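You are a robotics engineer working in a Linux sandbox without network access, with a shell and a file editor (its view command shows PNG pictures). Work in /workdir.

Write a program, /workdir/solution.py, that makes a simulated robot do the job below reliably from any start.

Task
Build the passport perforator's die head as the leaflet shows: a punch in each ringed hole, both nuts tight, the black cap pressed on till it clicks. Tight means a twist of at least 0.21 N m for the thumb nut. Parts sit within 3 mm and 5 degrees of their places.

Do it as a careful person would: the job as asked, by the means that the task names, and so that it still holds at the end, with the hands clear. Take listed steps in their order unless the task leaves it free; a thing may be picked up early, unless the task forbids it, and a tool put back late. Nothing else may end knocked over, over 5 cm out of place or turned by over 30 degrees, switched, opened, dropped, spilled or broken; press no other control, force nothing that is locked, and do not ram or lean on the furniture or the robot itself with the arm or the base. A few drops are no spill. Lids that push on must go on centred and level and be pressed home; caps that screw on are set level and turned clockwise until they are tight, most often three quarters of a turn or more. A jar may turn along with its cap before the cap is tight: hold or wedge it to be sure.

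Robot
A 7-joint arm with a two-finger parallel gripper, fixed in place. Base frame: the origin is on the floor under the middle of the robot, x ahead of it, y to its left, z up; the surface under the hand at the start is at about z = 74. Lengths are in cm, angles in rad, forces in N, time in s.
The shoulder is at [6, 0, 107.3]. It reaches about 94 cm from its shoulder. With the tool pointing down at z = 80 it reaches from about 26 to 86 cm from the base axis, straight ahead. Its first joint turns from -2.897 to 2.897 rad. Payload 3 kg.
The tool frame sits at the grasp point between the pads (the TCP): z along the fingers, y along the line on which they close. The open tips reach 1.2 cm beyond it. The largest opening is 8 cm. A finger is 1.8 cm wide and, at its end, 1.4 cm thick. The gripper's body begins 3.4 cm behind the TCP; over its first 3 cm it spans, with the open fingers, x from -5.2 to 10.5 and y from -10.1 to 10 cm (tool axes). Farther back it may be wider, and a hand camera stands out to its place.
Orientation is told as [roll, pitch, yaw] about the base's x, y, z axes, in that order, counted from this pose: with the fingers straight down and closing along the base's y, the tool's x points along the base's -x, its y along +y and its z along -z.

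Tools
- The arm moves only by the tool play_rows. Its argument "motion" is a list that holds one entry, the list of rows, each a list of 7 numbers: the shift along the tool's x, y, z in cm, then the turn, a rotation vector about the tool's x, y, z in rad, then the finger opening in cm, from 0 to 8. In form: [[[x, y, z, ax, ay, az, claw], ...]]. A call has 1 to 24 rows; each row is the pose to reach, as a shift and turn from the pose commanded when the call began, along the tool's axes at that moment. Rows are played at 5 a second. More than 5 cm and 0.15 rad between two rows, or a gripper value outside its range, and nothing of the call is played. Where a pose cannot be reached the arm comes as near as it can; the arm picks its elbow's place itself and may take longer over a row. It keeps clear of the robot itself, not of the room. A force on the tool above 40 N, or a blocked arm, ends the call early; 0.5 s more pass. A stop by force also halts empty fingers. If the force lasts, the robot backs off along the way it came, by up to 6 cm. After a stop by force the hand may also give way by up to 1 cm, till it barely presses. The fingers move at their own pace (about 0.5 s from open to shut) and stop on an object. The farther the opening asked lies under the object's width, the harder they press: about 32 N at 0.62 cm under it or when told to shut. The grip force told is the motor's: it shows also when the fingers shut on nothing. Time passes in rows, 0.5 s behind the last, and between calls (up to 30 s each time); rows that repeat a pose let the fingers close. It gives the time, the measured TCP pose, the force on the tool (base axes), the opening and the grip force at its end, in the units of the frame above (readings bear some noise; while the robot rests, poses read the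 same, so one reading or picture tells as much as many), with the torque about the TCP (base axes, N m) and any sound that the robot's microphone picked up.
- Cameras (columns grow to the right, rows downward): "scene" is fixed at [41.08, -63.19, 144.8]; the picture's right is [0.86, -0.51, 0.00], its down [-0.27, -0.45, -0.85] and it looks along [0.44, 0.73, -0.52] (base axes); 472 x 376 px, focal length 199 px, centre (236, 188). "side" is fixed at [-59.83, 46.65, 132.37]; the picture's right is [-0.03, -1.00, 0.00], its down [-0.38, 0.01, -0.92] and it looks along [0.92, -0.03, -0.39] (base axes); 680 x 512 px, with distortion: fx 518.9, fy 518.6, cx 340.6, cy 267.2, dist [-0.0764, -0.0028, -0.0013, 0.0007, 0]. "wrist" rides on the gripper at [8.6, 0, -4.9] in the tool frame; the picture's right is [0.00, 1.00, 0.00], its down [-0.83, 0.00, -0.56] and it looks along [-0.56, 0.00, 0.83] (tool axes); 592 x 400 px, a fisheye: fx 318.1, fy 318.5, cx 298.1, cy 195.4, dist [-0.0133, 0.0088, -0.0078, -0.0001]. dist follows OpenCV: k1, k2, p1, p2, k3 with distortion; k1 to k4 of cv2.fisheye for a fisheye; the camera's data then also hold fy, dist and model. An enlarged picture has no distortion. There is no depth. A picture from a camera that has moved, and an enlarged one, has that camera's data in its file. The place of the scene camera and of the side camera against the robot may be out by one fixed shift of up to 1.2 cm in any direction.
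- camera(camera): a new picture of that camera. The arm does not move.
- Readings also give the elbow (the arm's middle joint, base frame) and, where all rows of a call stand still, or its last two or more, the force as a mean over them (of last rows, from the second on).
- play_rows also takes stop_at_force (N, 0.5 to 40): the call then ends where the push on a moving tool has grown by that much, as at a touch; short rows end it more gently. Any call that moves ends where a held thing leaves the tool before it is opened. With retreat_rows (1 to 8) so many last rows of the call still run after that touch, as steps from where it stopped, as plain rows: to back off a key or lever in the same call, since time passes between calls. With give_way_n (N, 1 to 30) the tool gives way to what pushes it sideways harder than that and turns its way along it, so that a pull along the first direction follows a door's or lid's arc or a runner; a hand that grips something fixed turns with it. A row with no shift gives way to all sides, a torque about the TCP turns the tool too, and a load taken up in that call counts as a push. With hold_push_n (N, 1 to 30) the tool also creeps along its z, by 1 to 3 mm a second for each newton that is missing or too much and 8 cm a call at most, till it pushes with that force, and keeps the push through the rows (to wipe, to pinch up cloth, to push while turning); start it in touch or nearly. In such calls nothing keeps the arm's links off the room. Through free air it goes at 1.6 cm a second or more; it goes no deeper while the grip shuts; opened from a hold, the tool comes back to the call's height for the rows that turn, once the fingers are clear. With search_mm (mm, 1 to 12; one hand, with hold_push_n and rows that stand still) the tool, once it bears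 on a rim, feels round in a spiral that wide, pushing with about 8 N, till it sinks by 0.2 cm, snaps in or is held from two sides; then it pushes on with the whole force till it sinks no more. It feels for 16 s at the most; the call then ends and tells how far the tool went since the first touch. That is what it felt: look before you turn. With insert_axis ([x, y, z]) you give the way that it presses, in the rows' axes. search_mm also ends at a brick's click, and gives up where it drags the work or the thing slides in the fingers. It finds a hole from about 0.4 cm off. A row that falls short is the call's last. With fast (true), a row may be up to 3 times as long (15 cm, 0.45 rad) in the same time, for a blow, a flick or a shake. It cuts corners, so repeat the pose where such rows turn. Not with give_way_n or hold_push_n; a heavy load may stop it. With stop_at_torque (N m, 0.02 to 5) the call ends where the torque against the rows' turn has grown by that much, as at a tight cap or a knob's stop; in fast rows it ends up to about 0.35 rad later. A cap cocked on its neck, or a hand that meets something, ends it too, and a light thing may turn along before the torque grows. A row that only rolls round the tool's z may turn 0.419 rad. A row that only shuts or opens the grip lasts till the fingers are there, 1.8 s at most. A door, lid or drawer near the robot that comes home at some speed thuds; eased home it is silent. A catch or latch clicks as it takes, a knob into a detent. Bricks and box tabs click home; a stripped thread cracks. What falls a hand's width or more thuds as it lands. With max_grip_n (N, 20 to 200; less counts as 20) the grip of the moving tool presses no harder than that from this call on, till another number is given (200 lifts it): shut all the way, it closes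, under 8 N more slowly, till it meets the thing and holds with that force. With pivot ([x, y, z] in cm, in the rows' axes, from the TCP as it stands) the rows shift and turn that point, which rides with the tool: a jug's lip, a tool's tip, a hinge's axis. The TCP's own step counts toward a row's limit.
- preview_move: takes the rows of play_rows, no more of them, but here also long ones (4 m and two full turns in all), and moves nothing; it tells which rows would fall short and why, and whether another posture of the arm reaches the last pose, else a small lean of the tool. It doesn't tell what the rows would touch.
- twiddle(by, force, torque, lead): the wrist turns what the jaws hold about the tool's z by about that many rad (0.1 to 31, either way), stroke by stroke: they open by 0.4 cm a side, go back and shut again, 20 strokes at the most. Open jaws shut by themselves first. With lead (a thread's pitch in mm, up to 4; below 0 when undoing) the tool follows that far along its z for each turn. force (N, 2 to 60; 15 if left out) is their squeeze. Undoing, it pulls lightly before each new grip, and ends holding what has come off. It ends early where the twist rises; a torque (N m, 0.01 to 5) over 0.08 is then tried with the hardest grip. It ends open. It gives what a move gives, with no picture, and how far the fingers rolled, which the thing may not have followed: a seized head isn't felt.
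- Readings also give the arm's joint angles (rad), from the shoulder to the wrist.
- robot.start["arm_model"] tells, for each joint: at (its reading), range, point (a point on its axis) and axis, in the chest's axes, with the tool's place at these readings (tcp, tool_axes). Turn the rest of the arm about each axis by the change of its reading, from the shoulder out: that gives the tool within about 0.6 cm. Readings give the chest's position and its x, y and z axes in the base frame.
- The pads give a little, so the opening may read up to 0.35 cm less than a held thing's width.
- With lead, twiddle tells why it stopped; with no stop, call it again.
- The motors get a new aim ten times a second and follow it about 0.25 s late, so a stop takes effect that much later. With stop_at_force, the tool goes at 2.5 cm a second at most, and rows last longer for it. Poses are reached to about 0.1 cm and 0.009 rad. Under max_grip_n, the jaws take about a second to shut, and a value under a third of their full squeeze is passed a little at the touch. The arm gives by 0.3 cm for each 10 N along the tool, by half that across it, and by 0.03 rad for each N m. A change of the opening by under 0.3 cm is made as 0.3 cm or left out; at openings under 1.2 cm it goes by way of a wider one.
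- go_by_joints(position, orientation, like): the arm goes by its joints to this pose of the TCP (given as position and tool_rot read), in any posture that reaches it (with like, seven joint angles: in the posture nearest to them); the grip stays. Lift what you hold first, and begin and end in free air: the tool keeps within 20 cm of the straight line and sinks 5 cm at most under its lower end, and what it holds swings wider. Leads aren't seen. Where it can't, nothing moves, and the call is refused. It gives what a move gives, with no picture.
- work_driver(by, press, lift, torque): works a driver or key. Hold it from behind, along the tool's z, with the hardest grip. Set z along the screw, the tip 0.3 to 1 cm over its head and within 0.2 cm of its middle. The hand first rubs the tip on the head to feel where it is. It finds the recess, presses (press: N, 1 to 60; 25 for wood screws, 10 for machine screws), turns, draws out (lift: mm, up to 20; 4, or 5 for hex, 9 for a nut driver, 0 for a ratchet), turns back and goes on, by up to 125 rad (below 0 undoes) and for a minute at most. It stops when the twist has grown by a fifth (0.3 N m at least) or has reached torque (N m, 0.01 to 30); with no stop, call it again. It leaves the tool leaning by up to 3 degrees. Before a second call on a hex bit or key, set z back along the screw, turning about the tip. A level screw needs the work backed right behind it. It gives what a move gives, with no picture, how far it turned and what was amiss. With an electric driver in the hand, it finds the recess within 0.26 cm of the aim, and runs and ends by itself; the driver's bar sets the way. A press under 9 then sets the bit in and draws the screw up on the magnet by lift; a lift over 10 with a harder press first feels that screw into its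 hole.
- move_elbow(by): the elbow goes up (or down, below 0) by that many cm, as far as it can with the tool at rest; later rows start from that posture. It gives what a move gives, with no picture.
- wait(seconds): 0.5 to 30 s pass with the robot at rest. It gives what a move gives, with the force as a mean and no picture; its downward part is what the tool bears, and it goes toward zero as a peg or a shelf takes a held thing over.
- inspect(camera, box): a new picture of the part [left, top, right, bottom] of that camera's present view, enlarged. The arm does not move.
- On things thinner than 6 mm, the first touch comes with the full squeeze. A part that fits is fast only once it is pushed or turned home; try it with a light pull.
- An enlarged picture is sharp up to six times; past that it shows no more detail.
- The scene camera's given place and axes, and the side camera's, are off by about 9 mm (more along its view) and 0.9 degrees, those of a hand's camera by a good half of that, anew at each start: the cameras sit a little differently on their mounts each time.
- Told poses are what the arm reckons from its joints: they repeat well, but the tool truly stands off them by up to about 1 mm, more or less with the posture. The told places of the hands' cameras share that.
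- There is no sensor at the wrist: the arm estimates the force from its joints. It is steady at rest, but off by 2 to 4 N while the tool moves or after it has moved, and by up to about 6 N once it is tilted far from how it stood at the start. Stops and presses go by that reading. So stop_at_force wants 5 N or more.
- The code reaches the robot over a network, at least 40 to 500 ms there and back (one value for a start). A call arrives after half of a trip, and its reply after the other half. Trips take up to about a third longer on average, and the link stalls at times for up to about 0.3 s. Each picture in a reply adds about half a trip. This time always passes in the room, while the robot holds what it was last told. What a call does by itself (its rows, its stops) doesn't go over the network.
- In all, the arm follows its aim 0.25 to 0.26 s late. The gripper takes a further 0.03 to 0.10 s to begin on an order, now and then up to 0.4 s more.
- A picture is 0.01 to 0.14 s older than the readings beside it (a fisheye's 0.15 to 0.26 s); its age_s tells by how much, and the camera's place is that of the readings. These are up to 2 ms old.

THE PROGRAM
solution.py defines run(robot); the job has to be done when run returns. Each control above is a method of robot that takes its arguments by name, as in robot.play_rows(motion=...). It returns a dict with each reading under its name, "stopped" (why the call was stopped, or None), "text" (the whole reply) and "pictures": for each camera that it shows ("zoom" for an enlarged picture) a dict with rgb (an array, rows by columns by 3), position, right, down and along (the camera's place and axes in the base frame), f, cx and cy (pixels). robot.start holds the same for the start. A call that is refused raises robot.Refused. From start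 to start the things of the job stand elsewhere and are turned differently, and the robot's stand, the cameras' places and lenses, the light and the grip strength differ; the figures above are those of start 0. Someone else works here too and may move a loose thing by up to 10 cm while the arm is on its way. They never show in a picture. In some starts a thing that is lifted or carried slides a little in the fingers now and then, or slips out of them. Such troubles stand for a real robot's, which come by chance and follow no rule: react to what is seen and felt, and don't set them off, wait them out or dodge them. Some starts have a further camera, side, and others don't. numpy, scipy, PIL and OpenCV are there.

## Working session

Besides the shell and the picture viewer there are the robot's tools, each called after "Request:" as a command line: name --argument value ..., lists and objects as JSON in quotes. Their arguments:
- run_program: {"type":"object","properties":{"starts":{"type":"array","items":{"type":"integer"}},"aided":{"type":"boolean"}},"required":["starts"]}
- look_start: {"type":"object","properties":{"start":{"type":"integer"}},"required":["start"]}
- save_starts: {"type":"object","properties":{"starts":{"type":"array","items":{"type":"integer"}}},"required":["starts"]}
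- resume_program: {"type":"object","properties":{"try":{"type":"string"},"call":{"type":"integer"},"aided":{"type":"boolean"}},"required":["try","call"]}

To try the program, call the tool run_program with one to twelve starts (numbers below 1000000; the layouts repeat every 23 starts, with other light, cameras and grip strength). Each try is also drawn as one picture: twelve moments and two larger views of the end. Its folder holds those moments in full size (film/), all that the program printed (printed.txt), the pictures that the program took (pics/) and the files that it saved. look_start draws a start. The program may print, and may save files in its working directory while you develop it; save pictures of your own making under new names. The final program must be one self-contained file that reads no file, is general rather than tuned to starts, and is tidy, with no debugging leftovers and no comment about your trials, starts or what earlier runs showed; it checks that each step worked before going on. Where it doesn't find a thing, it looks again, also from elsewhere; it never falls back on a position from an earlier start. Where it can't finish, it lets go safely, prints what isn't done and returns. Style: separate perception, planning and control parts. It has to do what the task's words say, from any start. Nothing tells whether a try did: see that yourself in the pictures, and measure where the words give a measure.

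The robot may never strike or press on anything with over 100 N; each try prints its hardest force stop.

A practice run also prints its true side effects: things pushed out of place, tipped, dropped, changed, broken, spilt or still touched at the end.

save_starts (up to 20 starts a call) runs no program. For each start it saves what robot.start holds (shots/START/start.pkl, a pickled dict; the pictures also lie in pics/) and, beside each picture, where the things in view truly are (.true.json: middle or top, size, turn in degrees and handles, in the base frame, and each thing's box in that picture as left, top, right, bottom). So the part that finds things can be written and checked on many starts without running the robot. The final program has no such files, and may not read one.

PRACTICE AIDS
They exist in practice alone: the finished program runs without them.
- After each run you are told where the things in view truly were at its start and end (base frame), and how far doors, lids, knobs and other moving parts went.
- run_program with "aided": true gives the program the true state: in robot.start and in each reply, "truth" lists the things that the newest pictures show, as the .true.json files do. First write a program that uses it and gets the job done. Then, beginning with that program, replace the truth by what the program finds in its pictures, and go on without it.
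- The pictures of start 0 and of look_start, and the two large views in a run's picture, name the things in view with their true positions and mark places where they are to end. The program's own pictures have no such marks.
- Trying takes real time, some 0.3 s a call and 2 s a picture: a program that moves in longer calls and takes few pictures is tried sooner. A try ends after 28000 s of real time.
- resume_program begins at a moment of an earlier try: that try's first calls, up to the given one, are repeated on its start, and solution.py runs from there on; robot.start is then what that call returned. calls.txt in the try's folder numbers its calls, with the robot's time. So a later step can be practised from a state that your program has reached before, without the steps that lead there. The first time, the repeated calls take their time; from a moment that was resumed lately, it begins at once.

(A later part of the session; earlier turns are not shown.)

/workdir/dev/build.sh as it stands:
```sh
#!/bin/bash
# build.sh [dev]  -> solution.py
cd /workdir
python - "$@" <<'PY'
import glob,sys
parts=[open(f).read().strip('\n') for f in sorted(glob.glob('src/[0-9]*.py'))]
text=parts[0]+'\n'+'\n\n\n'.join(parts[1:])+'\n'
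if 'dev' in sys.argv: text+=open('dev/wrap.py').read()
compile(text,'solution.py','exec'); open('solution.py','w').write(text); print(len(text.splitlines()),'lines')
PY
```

```bash
cd /workdir && echo '{}' > dev/cfg.json && cat src/70_job.py
```

```text
class Handler:
    """Looks round, travels, picks parts up and sets them down."""

    SURVEY_HEIGHT = TABLE + 30.5
    SURVEY_RINGS = ((42, 0.0, 0.25), (58, -1.5, 0.35), (68, -3.0, 0.45))
    SURVEY_STEP = 0.37

    def __init__(self, robot):
        self.arm = Arm(robot)
        self.eye = Eye(robot, self.arm)
        self.kinematics = Kinematics(robot.start)
        self.scene = Scene()
        self.middle_bearing = self.kinematics.bearing(self.arm.aim.p)
        self.failed_grasps, self.suspects, self.sweeps = [], [], 0

    def planner(self, *but):
        return Planner(self.kinematics, self.scene.others(*but), self.arm.aim)

    def go(self, pose, claw=None):
        """Travels to a pose, clear of all things, and keeps the elbow up."""
        claw = self.arm.claw if claw is None else claw
        for _ in range(3):
            path = self.planner().route(pose, max(claw, self.arm.gap), self.arm.load)
            if path is None:
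                raise Mishap("there is no free way")
            arrived = self.arm.play(path + [pose], claw)
            if self.arm.stopped:
                raise Mishap(f"the arm was stopped on its way ({self.arm.stopped})", self.arm.pose.p)
            self.lift_elbow(0.45 if arrived else 0.1)
            if arrived:
                return
        raise Mishap("the arm doesn't get there")

    def lift_elbow(self, slack):
        """Brings the arm back to its elbow-up posture, from high enough for the hand's dip on the way."""
        here = self.arm.aim
        joints = self.kinematics.solve(here)
        if joints is None or abs(joints - self.arm.joints).max() < slack:
            return
        lift = self.planner().headroom(self.arm.joints, joints, self.arm.gap, self.arm.load)
        if lift == 0:
            self.arm.swing(here, joints)
        elif lift and self.kinematics.solve(here.raised(lift)) is not None:
            self.arm.move(here.raised(lift))
            self.arm.swing(here.raised(lift), joints)
            self.arm.move(here)

    def lookout(self, pose, points, shifts):
        """The pose, shifted as little as needed for the camera to see the points past the load."""
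        planner, load = self.planner(), self.arm.load

        def cost(tool):
            room = planner.room(tool, self.arm.gap, load, 1.0)
            shown = Outlook(tool, self.arm.gap, self.eye.mount, load).shows(points).mean()
            return planner.strain(tool) + 0.05 * tool.distance(pose) - 3 * shown - 5 * room

        return min((pose.shifted(shift) for shift in shifts), key=cost)

    def ring_views(self, ring, bearings):
        """Views from high up along an arc round the shoulder, from the nearer end on."""
        radius, spin, pitch = ring
        here = self.kinematics.bearing(self.arm.aim.p)
        views = []
        for bearing in sorted((b for b in bearings if abs(b) < 2.5), reverse=here > np.mean(bearings)):
            pose = self.kinematics.from_polar(radius, bearing, self.SURVEY_HEIGHT, spin, pitch)
            if self.arm.swing(pose, self.kinematics.solve(pose)):
                views.append(self.eye.view())
        return views

    def stagger(self):
        """The share of a step by which a sweep is shifted, so that each looks from other places."""
        self.sweeps += 1
        return 0.38 * (self.sweeps - 1) % 1

    def survey(self):
        """Finds with a first sweep which way the things on the table lie, then each of them."""
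        swept = self.middle_bearing + self.SURVEY_STEP * (np.arange(-2, 3) + self.stagger())
        views = self.ring_views(self.SURVEY_RINGS[0], swept)
        spots = [spot for spot in calibrate(self.eye.mount, views)
                 if abs(spot[2] - TABLE - 12) < 16 and 35 < np.hypot(*spot[:2]) < 100]
        if len(spots) > 10:
            self.middle_bearing = np.percentile([self.kinematics.bearing(spot) for spot in spots], (5, 95)).mean()
        bearings = self.middle_bearing + self.SURVEY_STEP * np.arange(-2.5, 3)
        further = [b for b in bearings if abs(swept - b).min() > 0.6 * self.SURVEY_STEP]
        views += self.ring_views(self.SURVEY_RINGS[0], further) if further else []
        for ring in self.SURVEY_RINGS[1:]:
            views += self.ring_views(ring, bearings)
        corners = np.array([self.kinematics.from_polar(radius, self.middle_bearing + bearing, 0, 0).p[:2]
                            for radius in (24, 100) for bearing in np.linspace(-1.3, 1.3, 9)])
        self.scene.survey(views, corners.min(0), corners.max(0))

    def look_round(self, place, radius=16.0, closely=False):
        """Looks at a place from several sides and brings the scene up to date there."""
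        centre = np.array([*place[:2], TABLE + 1])
        views = []
        for pose in self.planner().viewpoints(centre, 1.7 * radius, 8.0):
            if self.arm.load:
                pose = self.lookout(pose, centre + circle(radius / 2, 0)[0], [*circle(12, 0, count=8)[0], 0 * UP])
            self.go(pose, None if self.arm.load else 8.0)
            views.append(self.eye.view())
            if closely:
                views.append(self.eye.close_up(place, 4.5))
        if views:
            self.scene.revise(views, centre, radius)

    def look_at_stack(self):
        self.look_round(self.scene.stack()[0].pose.p, 12.0)

    def follow_hint(self):
        """Looks closely at a place where a missing part may have shown, if there is one."""
        hinted = [shape for shape in self.scene.parts_missing() if shape in self.scene.hints]
        if hinted:
            self.look_round(self.scene.hints.pop(hinted[0]), 12.0, closely=True)

    def search_table(self):
        """Looks over the whole table for what is missing, each time from other places."""
        bearings = self.middle_bearing + self.SURVEY_STEP * (np.arange(-3, 3) + self.stagger())
        here = self.kinematics.bearing(self.arm.aim.p)
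        self.go(self.kinematics.from_polar(50, here, self.SURVEY_HEIGHT, -1.0, 0.3), 8.0)
        views = [view for ring in self.SURVEY_RINGS for view in self.ring_views(ring, bearings)]
        self.scene.revise(views, self.kinematics.from_polar(45, self.middle_bearing, TABLE, 0).p, 55)

    def check_place(self, target):
        """Makes sure by a view from here that the target, and the things round it, are still in their places."""
        views = [self.eye.view()]
        neighbours = [thing for thing in self.scene.near(target.middle, 14)
                      if thing not in (target, *self.suspects) and self.scene.in_sight(thing, views)]
        gone = [thing for thing in neighbours if not self.scene.still_there(thing, views)]
        self.suspects += gone
        if target.shape.round and not self.scene.in_sight(target, views, 0.4):
            views += self.side_views(target)
        elif target.shape.round and target.pose.tilt > 0.05:
            views.append(self.eye.close_up(target.middle, 3.5))
        if not self.scene.track(target, views, usual_doubt(target.shape, target.pose) / 2):
            self.scene.forget(target)
            raise Mishap(f"the {target.shape.name} isn't in its place", target.middle)
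        if gone:
            raise Mishap(f"things have moved round the {target.shape.name}", target.middle)

    def side_views(self, thing):
        """Close views of a thing that is hidden from here, from where it shows; the hand then comes back."""
        here, others, views = self.arm.aim, self.scene.others(thing), []
        for pose in self.planner().viewpoints(thing.middle, 22, self.arm.gap):
            if Sighting(Outlook(pose, self.arm.gap, self.eye.mount), thing.shape, thing.pose, others).share > 0.4:
                self.go(pose)
                views.append(self.eye.close_up(thing.middle, 3.5))
        self.go(here)
        return views

    def pick(self, thing, use_cost, cramped=False):
        """Takes a thing up; False if there is no way to grasp it."""
        seen_from = None
        for _ in range(4):
            grasp, _ = self.planner(thing).grasp(thing, use_cost, self.failed_grasps, cramped)
            if grasp is None:
                return False
            hover = grasp.tool.raised(Planner.HOVER)
            if seen_from and seen_from.distance(hover) < 2.5 and seen_from.angle(hover) < 0.6:
                break
            self.failed_grasps.append(grasp.tool)
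            self.go(hover, grasp.width + FINGER_ROOM)
            self.failed_grasps.pop()
            self.check_place(thing)
            seen_from = hover
        self.failed_grasps.append(grasp.tool)
        self.take(thing, grasp)
        self.failed_grasps.pop()
        self.arm.move(hover)
        return True

    def take(self, thing, grasp):
        """Comes down round a thing from just above, shuts the fingers on it and draws it gently free."""
        hover = grasp.tool.raised(Planner.HOVER)
        self.arm.move(hover, grasp.width + FINGER_ROOM)
        if not self.arm.descend(grasp.tool.raised(-0.05 * (grasp.width == PLATE_WIDTH)), 0.5):
            self.scene.forget(thing)
            raise Mishap(f"the fingers didn't get down round the {thing.shape.name}", thing.middle)
        self.arm.set_fingers(0.0)
        if not grasp.fits(self.arm.gap):
            self.scene.forget(thing)
            raise Mishap(f"the fingers didn't shut on the {thing.shape.name}", thing.middle)
        self.arm.load = Load(thing, self.arm.pose.inverse() @ thing.pose, min(grasp.width, self.arm.gap + 0.4))
        self.scene.take(thing)
        if self.arm.feel(grasp.tool.raised(SHANK), 0.5, 20) > 1.0:
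            self.release(Planner.HOVER)
            raise Mishap(f"the {thing.shape.name} is stuck", thing.middle)

    def drag_free(self, plate):
        """Drags a plate toward where it can be grasped, if there is a way, and looks where it is then."""
        planner = self.planner(plate)
        way = planner.dragging(plate, self.scene.table) or planner.hauling(plate)
        if way is None:
            raise Mishap(f"the {plate.shape.name} can't be grasped", plate.middle)
        tool, shift = way
        self.go(tool.raised(Planner.HOVER), 0.0)
        self.arm.feel(tool.raised(-1.0), 0.25)
        self.arm.wipe(shift, 14)
        self.arm.move(self.arm.aim.raised(Planner.HOVER))
        self.look_round(plate.middle + shift)

    def track_load(self, views):
        """Finds from views how the load sits in the fingers; False if it doesn't show there."""
        load, tool = self.arm.load, self.arm.pose
        square = squeezed(load.grip, load.thing.shape)
        guesses = [(square, (0.12, 0.03, 0.12, 0.01, 0.04, 0.01)), (load.grip, (0.12, 0.05, 0.12, 0.03, 0.04, 0.01)),
                   (square, (0.4, 0.04, 0.4, 0.03, 0.2, 0.03))]
        if load.thing.shape is NUT:
            guesses.append((turned_over(square, NUT), guesses[0][1]))
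        views = [view.but(carried=[]) for view in views]
        matcher = Matcher(load.thing.shape, views, self.scene.things, tool.R, tool.R @ (0.4 * UP - square.p))
        pose, rating = matcher.best([matcher.fit(tool @ grip, doubt)[0] for grip, doubt in guesses])
        if rating > LEAST_RATING:
            load.grip = tool.inverse() @ pose
        return rating > LEAST_RATING

    def release(self, rise):
        """Lets go of the load where it is and draws the hand up."""
        load, self.arm.load = self.arm.load, None
        load.thing.pose = self.arm.pose @ load.grip
        self.scene.put(load.thing)
        self.arm.set_fingers(load.width + FINGER_ROOM)
        self.arm.move(self.arm.aim.raised(rise))

    def free_spots(self, thing, near):
        return list(itertools.islice(self.planner(thing).free_spots(thing.shape, self.scene.table, near), 0, 40, 8))

    def stowing_cost(self, thing):
        """A function that rates a load of this thing by how upright it can be set down."""
        planner, spots = self.planner(thing), self.free_spots(thing, thing.middle)[:1]
        return lambda load: next((3 * tilt for tilt, *_ in planner.stowings(load, spots)), np.inf)

    def set_aside(self, use_cost=None):
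        """Puts the load on a free spot of the table, if it can be so that a grasp for its use is then possible."""
        load, planner = self.arm.load, self.planner()
        self.track_load([self.eye.view()])
        ways = list(itertools.islice(planner.stowings(load, self.free_spots(load.thing, self.arm.pose.p)), 12))
        if not ways:
            raise Mishap(f"there is no free spot for the {load.thing.shape.name}")
        handy = (way for way in ways if use_cost and planner.grasp(Thing(load.thing.shape, way[2]), use_cost)[0])
        _, placing, rest = next(handy, ways[0])
        tool = (placing.goal @ load.grip.inverse()).raised(placing.drop)
        self.go(tool.raised(Planner.HOVER))
        self.arm.descend(tool, 0.3)
        self.release(Planner.HOVER)
        load.thing.pose = rest

    def let_go(self):
        """Sets the load on a free spot or, failing that, on whatever is under it."""
        try:
            self.set_aside()
        except Mishap:
            if self.arm.load and not self.arm.lost_load():
                height = hand_height(self.arm.pose, self.arm.gap, self.arm.load)
                self.arm.descend(self.arm.aim.raised(0.1 - height))
                self.release(Planner.HOVER)

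    def get_clear(self):
        """Lets go of what isn't a load, and lifts the hand out from between the things."""
        if self.arm.lost_load():
            self.arm.load, self.scene.held = None, []
        if not self.arm.load and self.arm.claw == 0:
            self.arm.set_fingers(min(8.0, self.arm.gap + FINGER_ROOM))
        low = hand_height(self.arm.pose, self.arm.gap, self.arm.load)
        self.arm.play(straight(self.arm.aim, self.arm.aim.raised(np.clip(POST_TOP + 1.5 - low, 0.5, 10))))

    def recover(self, place):
        """Gets the hand clear after a mishap, and looks ever more widely for what has changed."""
        place = self.arm.pose.p if self.arm.lost_load() else place
        self.get_clear()
        if not self.scene.stack():
            return
        if place is not None:
            self.look_round(place)
        for look in (self.follow_hint, self.look_at_stack, self.follow_hint, self.search_table, self.follow_hint):
            if self.scene.parts_missing() and not self.arm.load:
                look()


class Job:
    """Builds the die head step by step."""

    PITCH = 0.125
    NUT_GRIP = 30
    TRIES = 8

    def __init__(self, robot):
        self.hand = Handler(robot)
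        self.arm, self.eye, self.scene = self.hand.arm, self.hand.eye, self.hand.scene
        self.refused = robot.Refused

    def steps(self):
        """The leaflet's steps in their order: what is done, and how."""
        seats = [(f"seat a {seat.shape.name}", partial(self.fill, seat)) for seat in SEATS]
        nuts = [(f"{verb} a thumb nut", partial(action, seat))
                for verb, action in (("run down", self.run_down), ("tighten", self.tighten))
                for seat in SEATS if seat.shape is NUT]
        return [("find the parts", self.find_parts), *seats[:-1], *nuts, seats[-1],
                ("press the cap home", self.press_cap)]

    def run(self):
        steps = self.steps()
        try:
            while steps:
                self.persist(steps[0][1])
                steps.pop(0)
        except Exception as trouble:
            left = ", ".join(f"{name} ({count}x)" for name, count in Counter(name for name, _ in steps).items())
            print(f"Stopped: {trouble}. Not done: {left}.")
        else:
            print("The die head is built.")
        self.stand_clear()

    def persist(self, step):
        """Tries a step till it works, with a recovery after each mishap."""
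        trouble = None
        for _ in range(self.TRIES):
            try:
                if trouble:
                    self.hand.recover(trouble.place)
                return step()
            except Mishap as mishap:
                trouble = mishap
        raise trouble

    def stand_clear(self):
        """Puts down what the hand still holds and lifts it away."""
        try:
            self.hand.get_clear()
            if self.arm.load:
                self.hand.let_go()
            self.arm.move(self.arm.aim.raised(np.clip(TABLE + 22 - self.arm.aim.p[2], 0, 12)))
        except (Mishap, self.refused) as trouble:
            print(f"The hand isn't clear: {trouble}.")

    def find_parts(self):
        self.hand.survey()
        if not self.scene.all(SHOE) or len(self.scene.parts_missing()) > 3:
            raise Mishap("the parts aren't in sight")

    def base(self, shape):
        return next(thing for thing in self.scene.stack() if thing.shape is shape)

    def placing(self, seat, planner, load, turns=36):
        return planner.placing(load, alike(seat.pose(self.base(seat.base)), seat.shape, turns), seat.entry, seat.drop)

    def seat_cost(self, seat, planner):
        """A function that rates a load for the seat."""
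        return lambda load: self.placing(seat, planner, load, 12)[1]

    def fetch(self, seat):
        """Takes up a part for the seat, first one that has landed on the stack; False if it was only got free."""
        parts = sorted(self.scene.loose(seat.shape), key=lambda part: -self.hand.kinematics.polar(part.pose)[0])
        if not parts:
            raise Mishap(f"no loose {seat.shape.name} is in sight")
        strays = [part for part in parts if part.middle[2] > TABLE + 2.5]
        if self.pick_any(strays, seat):
            return True
        if any(map(self.make_room, strays)):
            return False
        if self.pick_any([part for part in parts if part not in strays], seat):
            return True
        if seat.shape.round:
            raise Mishap(f"the {seat.shape.name} can't be grasped", parts[0].middle)
        self.hand.drag_free(parts[0])
        return False

    def make_room(self, stray):
        """Sets aside the seated punch that is nearest to a stray part; False if there is none to take."""
        def gap(punch):
            return np.linalg.norm(stray.cloud() - punch.pose(UP * PUNCH.height), axis=1).min()

        for punch in sorted((part for part in self.scene.top() if part.shape is PUNCH), key=gap):
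            if gap(punch) < 3.0 and self.hand.pick(punch, self.hand.stowing_cost(punch)):
                self.hand.set_aside()
                return True
        return False

    def pick_any(self, parts, seat):
        """Takes up one of the parts, with a grasp that suits the seat or else to set it down more handily."""
        return (any(self.hand.pick(part, self.seat_cost(seat, self.hand.planner(part))) for part in parts)
                or any(self.hand.pick(part, self.hand.stowing_cost(part), cramped=True) for part in parts))

    def fill(self, last):
        """Sees to it that a seat, and each seat before it, has its part; gives that of the last."""
        seats = SEATS[:SEATS.index(last) + 1]
        for _ in range(16):
            parts = {seat: self.scene.occupant(seat) for seat in SEATS if seat in seats or seat.shape is last.shape}
            empty = [seat for seat in seats if parts[seat] is None]
            if not empty:
                return parts[last]
            if self.arm.load and self.arm.load.thing.shape is not empty[0].shape:
                self.hand.set_aside()
            if self.arm.load or self.fetch(empty[0]):
                self.deliver(empty[0])
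        raise Mishap(f"no grasp of the {last.shape.name} suits its seat")

    def deliver(self, seat):
        """Puts the load on the seat or, if it can't go there as it is held, sets it down for a better grasp."""
        part, placing = self.arm.load.thing, self.arm.load.misses < 2 and self.sight(seat)
        if placing:
            self.insert(seat, placing)
            self.confirm(seat, part)
        else:
            self.hand.set_aside(self.seat_cost(seat, self.hand.planner()))

    def sight(self, seat):
        """Brings the load over the seat and measures both; gives the placing, or None if the grasp doesn't suit."""
        load, base = self.arm.load, self.base(seat.base)
        for _ in range(3):
            placing, _ = self.placing(seat, self.hand.planner(), load)
            if placing is None:
                return None
            hover = (placing.goal @ load.grip.inverse()).raised(seat.entry + 1.6)
            self.hand.go(hover if seat.shape.round else self.plate_lookout(hover))
            on_base = base.pose.inverse() @ placing.goal
            views = [self.eye.view()]
            if seat.shape.round:
                views.append(self.eye.close_up(seat.pose(base).p + (seat.entry + 1.6) * UP, 3.2))
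            if not self.hand.track_load(views):
                load.misses += 1
                raise Mishap(f"the {seat.shape.name} doesn't show in the fingers")
            if not self.scene.track_stack(views, base):
                raise Mishap("the stack isn't in its place", base.middle)
            if not self.scene.check_top(views):
                self.hand.set_aside()
                raise Mishap("a part has left its seat", base.middle)
            placing, _ = self.hand.planner().placing(load, [base.pose @ on_base], seat.entry, seat.drop)
            if placing and (placing.goal @ load.grip.inverse()).angle(hover) < 0.15:
                return placing
        return None

    def plate_lookout(self, hover):
        """A pose near the hover from which the plate hides neither the posts nor the parts it is to lie on."""
        shoe = self.base(SHOE).pose
        posts = [shoe(circle(0.7, z, x)[0]) for x in POSTS for z in (POST_TOP - 1, POST_TOP)]
        below = [part.middle + circle(0.7, 1.0)[0] for part in self.scene.top()]
        shifts = [side * reach * shoe.R[:, 1] for side in (-1, 1) for reach in (4.5, 6, 7.5, 9, 10.5)]
        return self.hand.lookout(hover, np.vstack(posts + below), shifts)

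    def insert(self, seat, placing):
        """Lowers the load into the seat and lets go; a plate first comes to rest there, if the fingers reach."""
        tool = placing.goal @ self.arm.load.grip.inverse()
        lowest = tool.p[2] + (placing.drop or (0.05 if seat.shape.round else -0.12))
        self.arm.move(tool.raised(seat.entry + 1.6))
        self.arm.line_up(tool.raised(seat.entry + 0.3))
        for reach in (0.18, 0.18, 0.35, 0):
            self.arm.feel(Pose((*self.arm.aim.p[:2], lowest), self.arm.aim.R), 0.25)
            if self.arm.pose.p[2] - tool.p[2] - placing.drop < 0.3:
                if seat.shape is BACKING_PLATE:
                    self.arm.wiggle(0.15)  # One end may hang on the shoulder that the posts have just over this seat.
                return self.hand.release(max(4.0, seat.entry - placing.drop))
            if reach:
                self.arm.wiggle(reach)
        self.arm.load.misses += 1
        raise Mishap(f"the {seat.shape.name} doesn't go home")

    def confirm(self, seat, part):
        """Checks by a view that the part has come to rest in its seat."""
        base = self.base(seat.base)
        part.pose = min(alike(seat.pose(base), part.shape), key=part.pose.angle)
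        self.scene.seated.append(part)
        views = [self.eye.view()]
        self.scene.track_stack(views)
        pose = self.scene.locate(part, views, (0.04, 0.04, 0.3, 0.01, 0.01, 0.005))
        if pose is None or pose.distance(part.pose) > 0.35 or not seat.holds(Thing(part.shape, pose), base):
            self.scene.seated.remove(part)
            raise Mishap(f"the {part.shape.name} isn't in its seat", base.middle)
        if not self.scene.check_top(views):
            raise Mishap("a part has left its seat", base.middle)

    def over_nut(self, nut, spin, rise=0.0):
        return Pose(nut.pose.p + (1.55 + rise) * UP, hand_axes(self.hand.kinematics.bearing(nut.pose.p) - spin))

    def gauge(self, nut):
        """Looks at a nut from above it; tells how far it has yet to go down."""
        self.hand.go(self.over_nut(nut, self.hand.kinematics.spin(self.arm.aim), 4.0), 3.8)
        views = [self.eye.view(), self.eye.close_up(nut.middle, 3.0)]
        plate = self.base(BACKING_PLATE)
        if not self.scene.track_stack(views) or not self.scene.track(nut, views, (0.02, 0.02, 0.25, 0, 0, 0)):
            raise Mishap("the thumb nut doesn't show on its post", nut.middle)
        return plate.pose.inverse()(nut.pose.p)[2] - 0.6

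    def strokes(self, nut, angle):
        """Turns a nut clockwise by the angle, stroke by stroke, following it down."""
        kinematics = self.hand.kinematics
        offset = self.arm.joints[6] - kinematics.spin(self.arm.pose)
        low, high = kinematics.low[6] - offset + 0.25, kinematics.high[6] - offset - 0.25
        count = int(angle / (high - low)) + 1
        stroke = angle / count
        low = np.clip(kinematics.spin(self.arm.aim), low, high - stroke)
        self.hand.go(self.over_nut(nut, low, 3.0), 3.8)
        if not self.arm.descend(self.over_nut(nut, low)):
            raise Mishap("the fingers didn't get down round the thumb nut")
        spins = np.linspace(low, low + stroke, int(stroke / 0.4) + 2)
        for number in range(count):
            if number:
                self.arm.play([self.over_nut(nut, spin) for spin in spins[::-1]], 3.8)
            sink = (spins - low) * self.PITCH / (2 * np.pi)
            path = [self.over_nut(nut, spin, -depth) for spin, depth in zip(spins, sink)]
            if not self.arm.play(path, 0.0, max_grip_n=self.NUT_GRIP):
                raise Mishap(f"turning the thumb nut was stopped ({self.arm.stopped})")
            nut.pose = nut.pose.raised(-sink[-1])
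        self.arm.set_fingers(3.8)

    def run_down(self, seat):
        """Screws a nut down to just over the plate, so that neither nut tips the plate."""
        nut = self.fill(seat)
        for _ in range(3):
            height = self.gauge(nut)
            if height < 0.22:
                return
            self.strokes(nut, (height - 0.08) / self.PITCH * 2 * np.pi)
        raise Mishap("the thumb nut doesn't run down")

    def tighten(self, seat):
        """Turns a nut till the twist has risen, then once more with the full grip."""
        nut = self.fill(seat)
        self.gauge(nut)
        if not self.arm.descend(self.over_nut(nut, self.hand.kinematics.spin(self.arm.aim))):
            raise Mishap("the fingers didn't get down round the thumb nut")
        for _ in range(2):
            self.arm.twiddle(by=12.0, lead=10 * self.PITCH, torque=0.26)
            if self.arm.stopped:
                break
        self.gauge(nut)
        self.strokes(nut, 2.0)
        if self.gauge(nut) > 0.25:
            raise Mishap("the thumb nut isn't down on the plate")

    def press_cap(self):
        """Presses on the cap with the shut fingers, ever harder till it clicks."""
        cap = self.fill(SEATS[-1])
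        spin = self.hand.kinematics.spin(self.arm.aim)
        top = Pose(cap.pose.p + (CAP.height + 1.2) * UP, hand_axes(self.hand.kinematics.bearing(cap.pose.p) - spin))
        self.hand.go(top.raised(2.5), 0.0)
        self.arm.sounds.clear()
        for force in (20, 28, 36):
            self.arm.move(top.raised(0.5))
            self.arm.feel(top.raised(-1.6), 0.1, force)
            if self.arm.sounds:
                break
        self.arm.move(top.raised(4.0))
        if not self.arm.sounds:
            raise Mishap("the cap doesn't click")


def run(robot):
    Job(robot).run()
```

```bash
cd /workdir && cat src/55_plan.py
```

```text
ROUND_GRIPS = {SPRING: [(1.9, 2.0), (0.6, 2.0)], PUNCH: [(3.3, 1.3)], NUT: [(1.05, 2.8)], CAP: [(1.05, 2.8)],
               BACKING_PLATE: [(1.33, 1.6)]}
FINGER_ROOM = 1.0
LEAST_DOWN = 0.3


@dataclass
class Grasp:
    """A hand pose at a part, and the part's width there; in a rough grasp the part may turn between the pads."""
    tool: Pose
    width: float
    rough: bool = False

    def fits(self, gap):
        """Whether fingers that have shut to this gap hold the part."""
        return (0.25 if self.rough else self.width - 0.4) < gap < self.width + 0.3


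@dataclass
class Load:
    """A part in the hand; the grip is its pose in the tool's frame, and misses count how often it didn't go home."""
    thing: Thing
    grip: Pose
    width: float
    misses: int = 0


@dataclass
class Placing:
    """A pose for the load, and how far over it the fingers have to let go."""
    goal: Pose
    drop: float


def cheapest(options, further_cost):
    """Of (cost, option) pairs, the best with the further cost added, and its whole cost."""
    best, least = None, np.inf
    for cost, option in sorted(options, key=lambda pair: pair[0]):
        if cost >= least - 0.15:
            break
        cost += further_cost(option)
        if cost < least:
            best, least = option, cost
    return best, least


def slant_cost(axes):
    """A cost for a hand that doesn't point down, the more so with the camera low."""
    if axes[2, 2] > -LEAST_DOWN or axes[2, 0] < -0.65:
        return np.inf
    return np.arccos(min(1, -axes[2, 2])) * 2.2 + 1.2 * max(0, -axes[2, 0]) + 2 * abs(axes[2, 1])


def round_grasps(thing, fineness=1):
    """Grasps across a round part, with their costs; a plate is taken by its shank only at need."""
    first = np.arctan2(thing.pose.R[2, 1], thing.pose.R[2, 0])
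    standing = abs(thing.pose.R[2, 2]) > 0.9
    rolls = (0, -0.15, 0.15) if standing and thing.shape in (SPRING, NUT, CAP) else (0,)
    yaws, pitches = (np.linspace(0, 2 * np.pi, count * fineness, endpoint=False) for count in (24, 48))
    for yaw, pitch, roll in itertools.product(first + yaws, pitches, rolls):
        axes = hand_axes(yaw, pitch, roll)
        world = thing.pose.R @ axes
        if slant_cost(world) == np.inf or abs(world[2, 1]) > 0.45:
            continue
        asides = (0, 0.45 * np.sign(world[2, 0])) if abs(world[2, 0]) > 0.2 else (0,)
        for (height, width), depth, aside in itertools.product(ROUND_GRIPS[thing.shape], (0.4, 0.6, 0.8, 1.05), asides):
            cost = slant_cost(world) + 8 * abs(roll) + depth + 2 * abs(aside) + 4 * (thing.shape in PLATES)
            yield cost, Grasp(thing.pose @ Pose(height * UP - axes @ (-aside, 0, depth), axes), width)


def rough_grasps(thing):
    """Grasps from any side, to take a small part out from between others, with their costs."""
    cloud, axis = thing.cloud(), thing.pose.R[:, 2]
    first, least_share = np.arctan2(axis[1], axis[0]), 0.8 if thing.shape is PUNCH else 0.96
    for skew, pitch in itertools.product(np.arange(48) * np.pi / 24, np.arange(-0.6, 0.61, 0.1)):
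        axes, ahead = hand_axes(first + skew, pitch), hand_axes(first + skew)[:, 0]
        lowest = cloud[:, 2].min() + 1.2 * np.cos(pitch) + 0.9 * abs(np.sin(pitch))
        cost = 9 + slant_cost(axes) + 1.5 * abs(np.sin(2 * skew)) * np.hypot(*axis[:2])
        for aside, lift in itertools.product(np.arange(-1.6, 1.61, 0.4), (0.08, 0.3, 0.6)):
            tool = Pose((*(thing.middle + aside * ahead - 0.7 * axes[:, 2])[:2], lowest + lift), axes)
            x, y, z = tool.inverse()(cloud).T
            between, pinched = y[abs(x) < 1.0], y[(abs(x) < 0.75) & (z < 1.0)]
            if len(pinched) > 0.08 * len(y) and np.ptp(pinched) > least_share * np.ptp(between):
                centred = tool.shifted(axes[:, 1] * (between.min() + between.max()) / 2)
                yield cost - 3 * len(pinched) / len(y), Grasp(centred, np.ptp(between), rough=True)


def imbalance(along, pitch=0.0):
    """A cost for holding a plate off its middle, where its weight may turn it, the more so in the pads' corners."""
    lever = abs(along) * (1 + 3 * abs(pitch))
    return 0.12 * lever ** 2 + 1.5 * max(0, lever - 1.5)


def flat_grasps(thing):
    """Grasps across a plate's width, with their costs; the hand may be more upright than the plate."""
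    thickness = thing.shape.solids[0].high[2]
    slant = np.arcsin(thing.pose.R[2, 1])
    rolls = np.linspace(0, -slant, int(abs(slant) / 0.045) + 1)
    for end, pitch, roll in itertools.product((0, np.pi), np.arange(-0.75, 0.76, 0.15), rolls):
        axes = turn((roll, 0, 0)) @ hand_axes(end, pitch)
        tips = 1.2 * np.cos(pitch) + 0.9 * abs(np.sin(pitch)) - PLATE_WIDTH / 2 * abs(np.sin(roll))
        for along, bite in itertools.product(np.arange(-6.5, 6.6, 0.5), {thickness - 0.13, 0.47, 0.36, 0.27}):
            cost = 1.5 * abs(pitch) + 4 * abs(roll) + imbalance(along, pitch) + 0.6 / bite
            yield cost, Grasp(thing.pose @ Pose((along, 0, thickness - bite + tips), axes), PLATE_WIDTH)


def face_grasps(thing):
    """Grasps by the faces of a plate that stands on a long edge, with their costs."""
    thickness, upper = thing.shape.solids[0].high[2], np.sign(thing.pose.R[2, 1])
    for end, pitch, roll in itertools.product((0, np.pi), (-0.3, 0, 0.3), np.arange(-0.45, 0.46, 0.15)):
        axes = turn((roll - upper * np.pi / 2, 0, 0)) @ hand_axes(end, pitch)
        for along, depth in itertools.product(range(-6, 7), (-0.3, 0.2, 0.7)):
            cost = slant_cost(thing.pose.R @ axes) + 4 * abs(roll) + imbalance(along) + 3 - depth
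            place = (along, upper * (PLATE_WIDTH / 2 - depth), thickness / 2)
            yield cost, Grasp(thing.pose @ Pose(place, axes), thickness)


def grasps(thing, cramped=False):
    """All grasps of a part, with their costs; for a cramped place there are more, and rough ones too."""
    families = [partial(round_grasps, fineness=3 if cramped else 1)] * (thing.shape in ROUND_GRIPS)
    families += [rough_grasps] * cramped if thing.shape.round else [flat_grasps, face_grasps]
    return [(cost, grasp) for family in families for cost, grasp in family(thing) if grasp.tool.R[2, 2] < -LEAST_DOWN]


def release_tilts(shape):
    """How a part may be tipped about its x and y when it is let go on the table, and its tilt at rest then."""
    if shape in PLATES:
        return [(0, 0, 0), (0.25, 0, 0), (0, 0.45, 0), (0, 0.9, 0), (1.15, 0, 0)]
    if shape is PUNCH:
        lying = RESTING_TILTS[PUNCH][0]
        return [(0, 0, 0), (lying, 0, lying), (lying + 0.8, 0, lying)]
    return [(rest + extra, 0, rest) for rest in [0, *RESTING_TILTS[shape]] for extra in (0, 0.22)]


def squeezed(grip, shape):
    """The grip once the pads have squared and centred the part."""
    axis = grip.R[:, 2]
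    squared = unit(axis * ([0, 1, 0] if abs(axis[1]) > 0.7 else [1, 0, 1]))
    grip = Pose(R=turn(np.cross(axis, squared))) @ grip
    return grip.shifted([0, -grip(UP * shape.height / 2)[1], 0])


def box_gaps(boxes, points):
    """The distance of each point (a column) from the nearest box."""
    beyond = (np.maximum(box.low[:, None] - points, points - box.high[:, None]) for box in boxes)
    return np.sqrt(np.min([(np.maximum(way, 0) ** 2).sum(0) for way in beyond], axis=0))


BODY_BOXES = [box.grown(0.25) for box in HAND_BOXES]
BODY_CORNERS = np.vstack([box.corners() for box in BODY_BOXES])


def hand_height(tool, gap, load=None):
    """How far the hand, with its load if given, is over the table."""
    x, y, z = abs(tool.R[2])
    lowest = min((BODY_CORNERS @ tool.R[2]).min(), -0.9 * x - (gap / 2 + 1.45) * y - 1.2 * z)
    if load:
        lowest = min(lowest, (load.grip(load.thing.shape.cloud) @ tool.R[2]).min())
    return tool.p[2] + lowest - TABLE


class Planner:
    """Finds hand poses and paths that the arm reaches and that keep clear of the given things."""

    HOVER = 6.0
    EASY_REACH = 80.0
    SHUT_FINGER = finger_boxes(0)[1::2]
    LEAFLET_FACE = np.unique(Box((-21.6, 21.6), (-0.1, -0.1), (0.2, 31.0)).surface(0.7), axis=0)

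    def __init__(self, kinematics, things, start):
        self.kinematics, self.things, self.start = kinematics, things, start
        clouds = [thing.pose(self.LEAFLET_FACE) if thing.shape is LEAFLET else thing.cloud() for thing in things]
        self.points = np.ascontiguousarray(np.vstack(clouds).T)
        self.tree = cKDTree(self.points.T)

    def clearance(self, tool, gap, enough):
        """The least room between the hand and any thing, as far as it is less than enough."""
        x, y, z = local = tool.R.T @ (self.points - tool.p[:, None])
        np.abs(y, out=y)
        by_body = (z < enough - 3.1) & (y < enough + 10.7) & (x > -5.8 - enough) & (x < enough + 11.8)
        by_fingers = (z < enough + 1.2) & (y < enough + gap / 2 + 2.8) & (abs(x) < enough + 1.1)
        return min(box_gaps(BODY_BOXES, local[:, by_body]).min(initial=enough),
                   box_gaps(self.SHUT_FINGER, local[:, by_fingers] - [[0], [gap / 2], [0]]).min(initial=enough))

    def load_clearance(self, tool, load, enough):
        local = (tool @ load.grip).inverse()(self.points.T)
        near = local[abs(local).max(1) < load.thing.shape.radius + load.thing.shape.height + enough]
        return min(solid.distance(near).min(initial=enough) for solid in load.thing.shape.solids)

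    def room(self, tool, gap, load, enough=2.2):
        """The least room round the hand and its load, if it has one."""
        return min(self.clearance(tool, gap, enough), self.load_clearance(tool, load, enough) if load else enough)

    def strain(self, tool):
        """A cost for the arm's posture; infinite where it doesn't reach or the forearm comes near anything."""
        joints = self.kinematics.solve(tool)
        if joints is None:
            return np.inf
        forearm = np.linspace(*self.kinematics.forward(joints)[1][[3, 5]], 6)
        if forearm[:, 2].min() < TABLE + 9 or self.tree.query(forearm, distance_upper_bound=7.8)[0].min() < np.inf:
            return np.inf
        stretch = ramp(joints[3], 0.95, self.kinematics.ELBOW_BEND)
        return 0.8 * stretch + 0.5 * ramp(abs(joints[2]), 0.2, 0.9) + 0.5 * ramp(abs(joints[4]), 0.5, 2.0)

    def travel(self, tool):
        return 0.06 * abs(self.kinematics.spin(tool) - self.kinematics.spin(self.start))

    def descent_cost(self, tool, gap, rise):
        """A cost for coming straight down to a pose; infinite where that can't be done."""
        height = hand_height(tool, gap)
        if height < 0.04 or (room := self.clearance(tool, gap, 0.8)) < 0.06:
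            return np.inf
        room = min(room, *(self.clearance(tool.raised(lift), gap, 0.8) for lift in (1.2, rise / 2, rise)))
        if room < 0.06 or (strain := self.strain(tool)) == np.inf:
            return np.inf
        return 0.25 / room - 0.25 / 0.8 + 2 * ramp(height, 0.11, 0.04) + strain + self.strain(tool.raised(rise)) / 2

    def grasp(self, thing, use_cost, failed=(), cramped=False):
        """The best grasp, or None, and its cost.

        use_cost rates a load for what follows; hand poses that have failed count against like ones.
        """
        uses, least_gap = {}, 0.12 if thing.shape.round else 0.25

        def failures(tool):
            return sum(tool.distance(pose) + 3 * tool.angle(pose) < 1.5 for pose in failed)

        def further_cost(grasp):
            grip = grasp.tool.inverse() @ thing.pose
            gap = grasp.width + FINGER_ROOM
            kind = tuple(np.round([*grip.p, *grip.R[:, 2], 0 if thing.shape.round else grip.R[0, 0]], 2))
            if uses.get(kind) == np.inf or (cost := self.descent_cost(grasp.tool, gap, self.HOVER)) == np.inf:
                return np.inf
            if kind not in uses:
                passed = np.vstack([grip(thing.shape.cloud) - lift * grasp.tool.R[2] for lift in (0, 0.7, 1.4)])
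                fits = box_gaps(finger_boxes(gap)[:2] + BODY_BOXES, passed.T).min() > least_gap
                uses[kind] = use_cost(Load(thing, grip, grasp.width)) if fits else np.inf
            return cost + uses[kind]

        options = [(cost + self.travel(g.tool) + failures(g.tool), g) for cost, g in grasps(thing, cramped)]
        return cheapest(options, further_cost)

    def placing(self, load, goals, entry, most_drop):
        """The best way to bring the load straight down to one of the goals, or None, and its cost."""
        back, gap = load.grip.inverse(), load.width + FINGER_ROOM

        def further_cost(placing):
            return self.descent_cost((placing.goal @ back).raised(placing.drop), gap, entry - placing.drop + 2.5)

        costs = [(slant_cost(goal.R @ back.R) + self.travel(goal @ back), goal) for goal in goals]
        drops = np.arange(0, most_drop + 0.01, 0.15)
        options = [(cost + 0.5 * drop, Placing(goal, drop)) for cost, goal in costs for drop in drops]
        return cheapest(options, further_cost)

    def stowings(self, load, spots):
        """Ways to set the load down on the spots, the most upright first: each its tilt, placing and resting pose."""
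        shape = load.thing.shape
        for tilt, lean, rest in release_tilts(shape):
            yaws = np.arange(0, 2 * np.pi, np.pi / 4 if shape.round else np.pi) if tilt + lean else [0]
            for spot, yaw in itertools.product(spots, yaws):
                placing, _ = self.placing(load, alike(spot @ resting(shape, tilt, yaw, lean), shape, 24), 3.5, 0.6)
                if placing:
                    yield tilt + lean, placing, spot @ resting(shape, rest, yaw)

    def slides(self, plate, table):
        """Shifts after which a plate lies flat and can be grasped, with their costs; they may push loose parts."""
        flat = Thing(plate.shape, Pose.level(*plate.middle[:2], TABLE, plate.pose.yaw))
        handiest = [grasp.tool for _, grasp in sorted(flat_grasps(flat), key=lambda option: option[0])[:80:2]]
        gap = PLATE_WIDTH + 2 * FINGER_ROOM
        loose = {thing for thing in self.things
                 if thing.shape.round or (thing.shape in PLATES and thing.pose.p[2] < TABLE + 1.6)}
        for heading in flat.pose.yaw + np.arange(16) * np.pi / 8:
            met = set()
            for length in np.arange(1.0, 14.1):
                shift = length * turn(heading * UP)[:, 0]
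                met |= {thing for thing in self.things if thing.reached(plate.pose(plate.shape.core) + shift, 0.15)}
                if met - loose or table.inset(flat.cloud() + shift) < 0:
                    break
                standing = [thing for thing in self.things if thing not in met]
                if any(thing.reached(flat.cloud() + shift, -0.2) for thing in standing):
                    continue
                after = Planner(self.kinematics, standing, self.start)
                if any(after.descent_cost(tool.shifted(shift), gap, self.HOVER) < np.inf for tool in handiest):
                    yield 0.2 * length + 2 * len(met), shift
                    break

    def dragging(self, plate, table):
        """The best way to drag a plate free with the shut fingers on it, or None: their pose and the shift."""
        cloud = plate.cloud()
        top = cloud[np.linalg.norm((cloud - plate.middle)[:, :2], axis=1) < 1.3][:, 2].max()
        touches = [Pose((*plate.middle[:2], top), hand_axes(plate.pose.yaw + yaw, pitch)) @ Pose(-1.3 * UP)
                   for yaw in np.arange(8) * np.pi / 4 for pitch in (0, -0.25, 0.25, -0.5, 0.5)]
        options = [(cost + slant_cost(tool.R), (tool, shift))
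                   for cost, shift in self.slides(plate, table) for tool in touches]
        return cheapest(options, lambda way: self.drag_cost(*way, top - TABLE - plate.shape.height))[0]

    def hauling(self, plate):
        """The best way to drag a plate nearer by its rim when its middle is too far off, or None; as for dragging."""
        def excess(point):
            return max(0, self.kinematics.polar(Pose(point))[0] - self.EASY_REACH)

        bearing, thickness = self.kinematics.bearing(plate.middle), plate.shape.solids[0].high[2]
        outward, across, _ = turn(bearing * UP).T
        rim = plate.pose(joined(rectangle(PLATE_LENGTH / 2 - 0.8, PLATE_WIDTH / 2 - 0.8, thickness))[0][::3])
        touches = [(excess(spot) + 0.4 * abs((spot - plate.middle) @ across), Pose(spot, axes) @ Pose((0.9, 0, -1.2)))
                   for spot in rim for axes in (hand_axes(bearing + np.pi, pitch) for pitch in (0.5, 0.65, 0.8))]
        touches = [(cost, tool) for cost, tool in touches if self.descent_cost(tool, 0, self.HOVER) < np.inf]
        touches = sorted(touches, key=lambda touch: touch[0])[:8]
        options = []
        for heading in np.arange(-1.2, 1.21, 0.2):
            for length in np.arange(1.0, 12.1):
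                shift = -length * turn(heading * UP) @ outward
                if any(thing.reached(plate.cloud() + shift + 0.2 * UP, 0) for thing in self.things):
                    break
                if (gain := excess(plate.middle) - excess(plate.middle + shift)) > 0.9:
                    options += [(cost + 0.3 * length - gain, (tool, shift)) for cost, tool in touches]
        return cheapest(options, lambda way: self.drag_cost(*way, 0))[0] if plate.pose.tilt < 0.45 else None

    def drag_cost(self, tool, shift, sink):
        """A cost for the shut fingers' way from a pose along a shift, at the end of which they may have sunk."""
        return sum(self.descent_cost(tool.shifted(way), 0, self.HOVER) for way in (0, shift / 2, shift - sink * UP)) / 3

    def route(self, end, gap, load=None):
        """Poses from the start to the end, clear of everything; or None."""
        direct = self.arch(self.start, end, gap, load)
        if direct:
            return direct
        first, last = (self.sidestep(pose, gap, load) for pose in (self.start, end))
        middle = self.arch(first, last, gap, load)
        return middle and straight(self.start, first) + middle + straight(last, end)

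    def sidestep(self, pose, gap, load):
        """A pose to which the hand can go straight from this one, and that has the most room over it."""
        needed = min(self.room(pose, gap, load), 1.0) - 0.1

        def cost(near):
            steps = straight(pose, near, 1.0)
            if self.strain(near) == np.inf or any(self.room(step, gap, load) < needed for step in steps):
                return np.inf
            return 0.05 * pose.distance(near) - min(self.room(near.raised(lift), gap, load) for lift in range(0, 19, 3))

        shifts = [shift for reach in (3, 6, 10) for shift in circle(reach, 0, count=10)[0]]
        return min([pose, *map(pose.shifted, shifts)], key=cost)

    def arch(self, start, end, gap, load):
        """Poses from one to another that go up, over or round everything, and down; or None."""
        kinematics = self.kinematics
        first, last = kinematics.polar(start), kinematics.polar(end)
        lowest = max(pose.p[2] + 5.0 - hand_height(pose, gap, load) for pose in (start, end))
        level, widest = max(first[2], last[2], lowest), max(first[0], last[0])
        ends = [(pose, min(self.room(pose, gap, load), 1.0) - 0.1) for pose in (start, end)]

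        def passable(pose):
            needed = min(2.2, *(0.8 * end_room + 0.25 * pose.distance(near) for near, end_room in ends))
            return self.room(pose, gap, load) >= needed and hand_height(pose, gap, load) > 0.5

        def via(polar, rise, pull, righted):
            radius, bearing, _, spin, *slant = polar
            turned = [np.clip(spin, kinematics.low[6], kinematics.high[6])] if righted else [spin, *slant]
            return kinematics.from_polar(max(min(radius, widest - pull), 38 + righted), bearing, level + rise, *turned)

        for detour in sorted(itertools.product((0, 2, 5, 9, 15, 24), (0, 6, 13, 21, 30), (0, 7)), key=sum):
            vias = [via(first, *detour), via(last, *detour)]
            legs = [(a, b) for a, b in zip([start, *vias], [*vias, end]) if a.distance(b) + a.angle(b) > 0.01]
            path = [pose for a, b in legs for pose in kinematics.sweep(a, b) + [b]] or [end]
            if all(map(passable, path)) and all(self.strain(pose) < np.inf for pose in vias + path[1::3]):
                return path
        return None

    def headroom(self, joints, goal, gap, load):
        """How far the hand has to go up before the arm may change its posture; None if that doesn't help."""
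        path = [self.kinematics.forward(between)[0] for between in np.linspace(joints, goal, 8)]
        for lift in (0, 3, 6, 10, 15):
            lifted = (pose.raised(lift) for pose in path)
            if all(self.room(pose, gap, load) > 1.8 and hand_height(pose, gap, load) > 1.8 for pose in lifted):
                return lift
        return None

    def viewpoints(self, centre, distance, gap):
        """Hand poses from which the camera sees a place from several sides."""
        poses = []
        for spin, lean in ((-3.0, 0.15), (-1.5, 0.4), (0.0, 0.45), (1.4, 0.35)):
            axes = hand_axes(self.kinematics.bearing(centre) - spin, CAMERA_SLANT - lean)
            pose = Pose(centre - axes @ (CAMERA_PLACE + distance * CAMERA_AHEAD), axes)
            inward = unit((self.kinematics.points[0] - centre) * [1, 1, 0])
            for pull, rise in ((0, 0), (-8, 0), (7, 3), (14, 6), (21, 9)):
                near = pose.shifted(inward * pull + UP * rise)
                if self.strain(near) < 0.8 and self.clearance(near, gap, 2.0) > 1.9:
                    poses.append(near)
                    break
        return poses if self.kinematics.spin(self.start) < -0.8 else poses[::-1]

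    def free_spots(self, shape, table, near):
        """Level poses on the table with room round them for a part and the fingers, the handiest first."""
        outline = shape.bounds.grown(2.5).surface(1.5)
        outline = outline[outline[:, 2] == outline[:, 2].min()]
        taken = cKDTree(self.points[:2].T)
        bearings = self.kinematics.bearing(near) + np.arange(-1.2, 1.21, 0.06)
        yaws = (0,) if shape.round else np.arange(4) * np.pi / 4
        spots = [Pose.level(*self.kinematics.from_polar(radius, bearing, 0, 0).p[:2], TABLE, bearing + yaw)
                 for radius in range(42, 75, 4) for bearing in bearings for yaw in yaws]
        spots.sort(key=lambda spot: np.linalg.norm(spot.p - near))
        return (spot for spot in spots
                if table.inset(spot(outline)) > 0 and taken.query(spot(outline)[:, :2])[0].min() > 1.2)
```

```bash
cd /workdir && dev/build.sh dev && rm -rf tmp/src_043 && cp -r src tmp/src_043 && df -h /workdir | tail -1 && du -sh runs && tail -60 dev/wrap.py
```

```text
2597 lines
/dev/vda        252G  7.0G   75G   9% /
5.5G	runs
        elif mode=='corridor':
            if not any(h.pick(p,lambda L:0) for p in sc.loose(PUNCH) if p.pose.tilt<.1): return
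            Lf=sc.all(LEAFLET)[0]; F=Pose.level(*Lf.pose.p,Lf.pose.yaw); x=np.clip(F.inverse()(sc.stack()[0].pose.p)[0]+_rng.uniform(-12,12),-19,19); P=h.planner(); at=F((x,-_rng.uniform(2.5,4.5),0))
            c=[Pose(at+z*UP,hand_axes(F.yaw+y,p)) for z in np.arange(4,14.) for p in(0,.2,-.2) for y in np.arange(4)*np.pi/2]
            t=next(t for t in c if P.descent_cost(t,2.5,6)<3 and P.room(t,2.5,A.load)>.4); h.go(t.raised(6)); A.descend(t); A.play([A.aim],2.6); A.load=None; sc.held=[]; A.move(t.raised(6)); _log('DROP corridor',F.inverse()(t.p)); h.recover(at)
        else:
            for tilt in RESTING_TILTS[shape]:
                p=max(sc.loose(shape),key=lambda t:t.pose.tilt); release_tilts=lambda s:[(tilt,0,tilt)]
                if h.pick(p,h.stowing_cost(p)): h.set_aside(); h.look_round(p.middle,10)
            _log('DROP planted',mode,[_f(p) for p in sc.loose(shape) if p.pose.tilt>1])
    except Mishap as m: release_tilts=keep; h.recover(m.place)
    release_tilts=keep
def _cycles(j,count):
    import re
    A=j.arm; res={}; keep=ROUND_GRIPS[BACKING_PLATE]; rel=j.hand.release; seat=SEATS[12]; mode=[None]
    def release(rise):
        if mode[0] and A.load.thing.shape is BACKING_PLATE and A.aim.p[2]>TABLE+7:
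            if mode[0]=='rest': A.play([A.aim.raised(z) for z in (-.08,-.16,-.16)])
            w=A.load.width; A.play([A.aim],w+1); s=A.stopped; res.setdefault(mode[0]+('' if (w>3)==(mode[0]=='flat') else '?'),[]).append(int(re.search(r'at (\d+) N',s)[1]) if s else 0); _log('RELEASED',mode[0],s)
        rel(rise)
    j.hand.release=release
    for k in range(count):
        kind=('flat','shank','rest')[k%3]; mode[0]=None; ROUND_GRIPS[BACKING_PLATE]=keep; P=j.base(BACKING_PLATE)
        try:
            if j.hand.pick(P,j.hand.stowing_cost(P)): j.hand.set_aside()
        except Mishap as m: j.hand.recover(m.place)
        if kind=='flat': ROUND_GRIPS.pop(BACKING_PLATE)
        mode[0]=kind
        try: _ps(j,partial(j.fill,seat))
        except Mishap: break
    for k,v in res.items(): print(k,v)
def _ps2(self,step):
    if _C.get('cycles') and _S.get('step',0)==14: _cycles(self,_C['cycles']); raise Mishap('dev stop')
    if _S.get('step',0)>=_C.get('stop',99): raise Mishap('dev stop')
    if _S.get('step',0) in _C.get('steal',()): _steal(self)
    if str(_S.get('step',0)) in _C.get('plant',{}): _plant(self,_C['plant'][str(_S.get('step',0))])
    _dump('step')
    try: _ps(self,step)
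    except Mishap: raise
    except Exception: print(_tb.format_exc()[-900:]); raise
    _S['step']=_S.get('step',0)+1
Job.persist=_ps2
def _restore(j,st):
    sc=j.scene; T=lambda n,p,R:Thing(_SH[n],Pose(p,R)); sc.things=[T(*t) for t in st['things']]; sc.seated=[sc.things[i] for i in st['seated']]
    sc.table=TableTop.__new__(TableTop); vars(sc.table).update(st['table']); m=j.eye.mount; m.pose=Pose(*st['mount'][:2]); m.balance=st['mount'][2]
    j.arm.claw=st['claw']; j.arm.aim=Pose(*st['aim']); j.hand.middle_bearing=st['middle']; _S['step']=st['step']; rest=j.steps()[st['step']:]; j.steps=lambda:rest
    if st['load']: t,p,R,w=st['load']; j.arm.load=Load(T(*t),Pose(p,R),w); sc.held=[j.arm.load.thing]
    if st['kind']=='recover': j.hand.recover(st['place'])
def run(robot):
    _S['r']=r=_rec.Rec(robot); t=_time.time(); c=_time.process_time()
    try:
        st=None
        if _C.get('resume'):
            d='/workdir/runs/'+_C['resume']; st=[s for s in _rec.load(d,'states.pkl') if s['n']==_C['call'] and s['kind']!='revise'][0]
            r.start={**_pk.load(open(d+'/log.pkl','rb'))[2],**{k:v for k,v in r.start.items() if k!='arm_model'}}
        _S['job']=j=Job(r)
        if st: _restore(j,st)
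        j.run()
    except Exception: print(_tb.format_exc()[-900:])
    print('calls %d sim %.0f real %.0f cpu %.0f drops %d'%(r.n,r.time,_time.time()-t,_time.process_time()-c,_S['drops']),'MB',__import__('resource').getrusage(0).ru_maxrss//1024)
```

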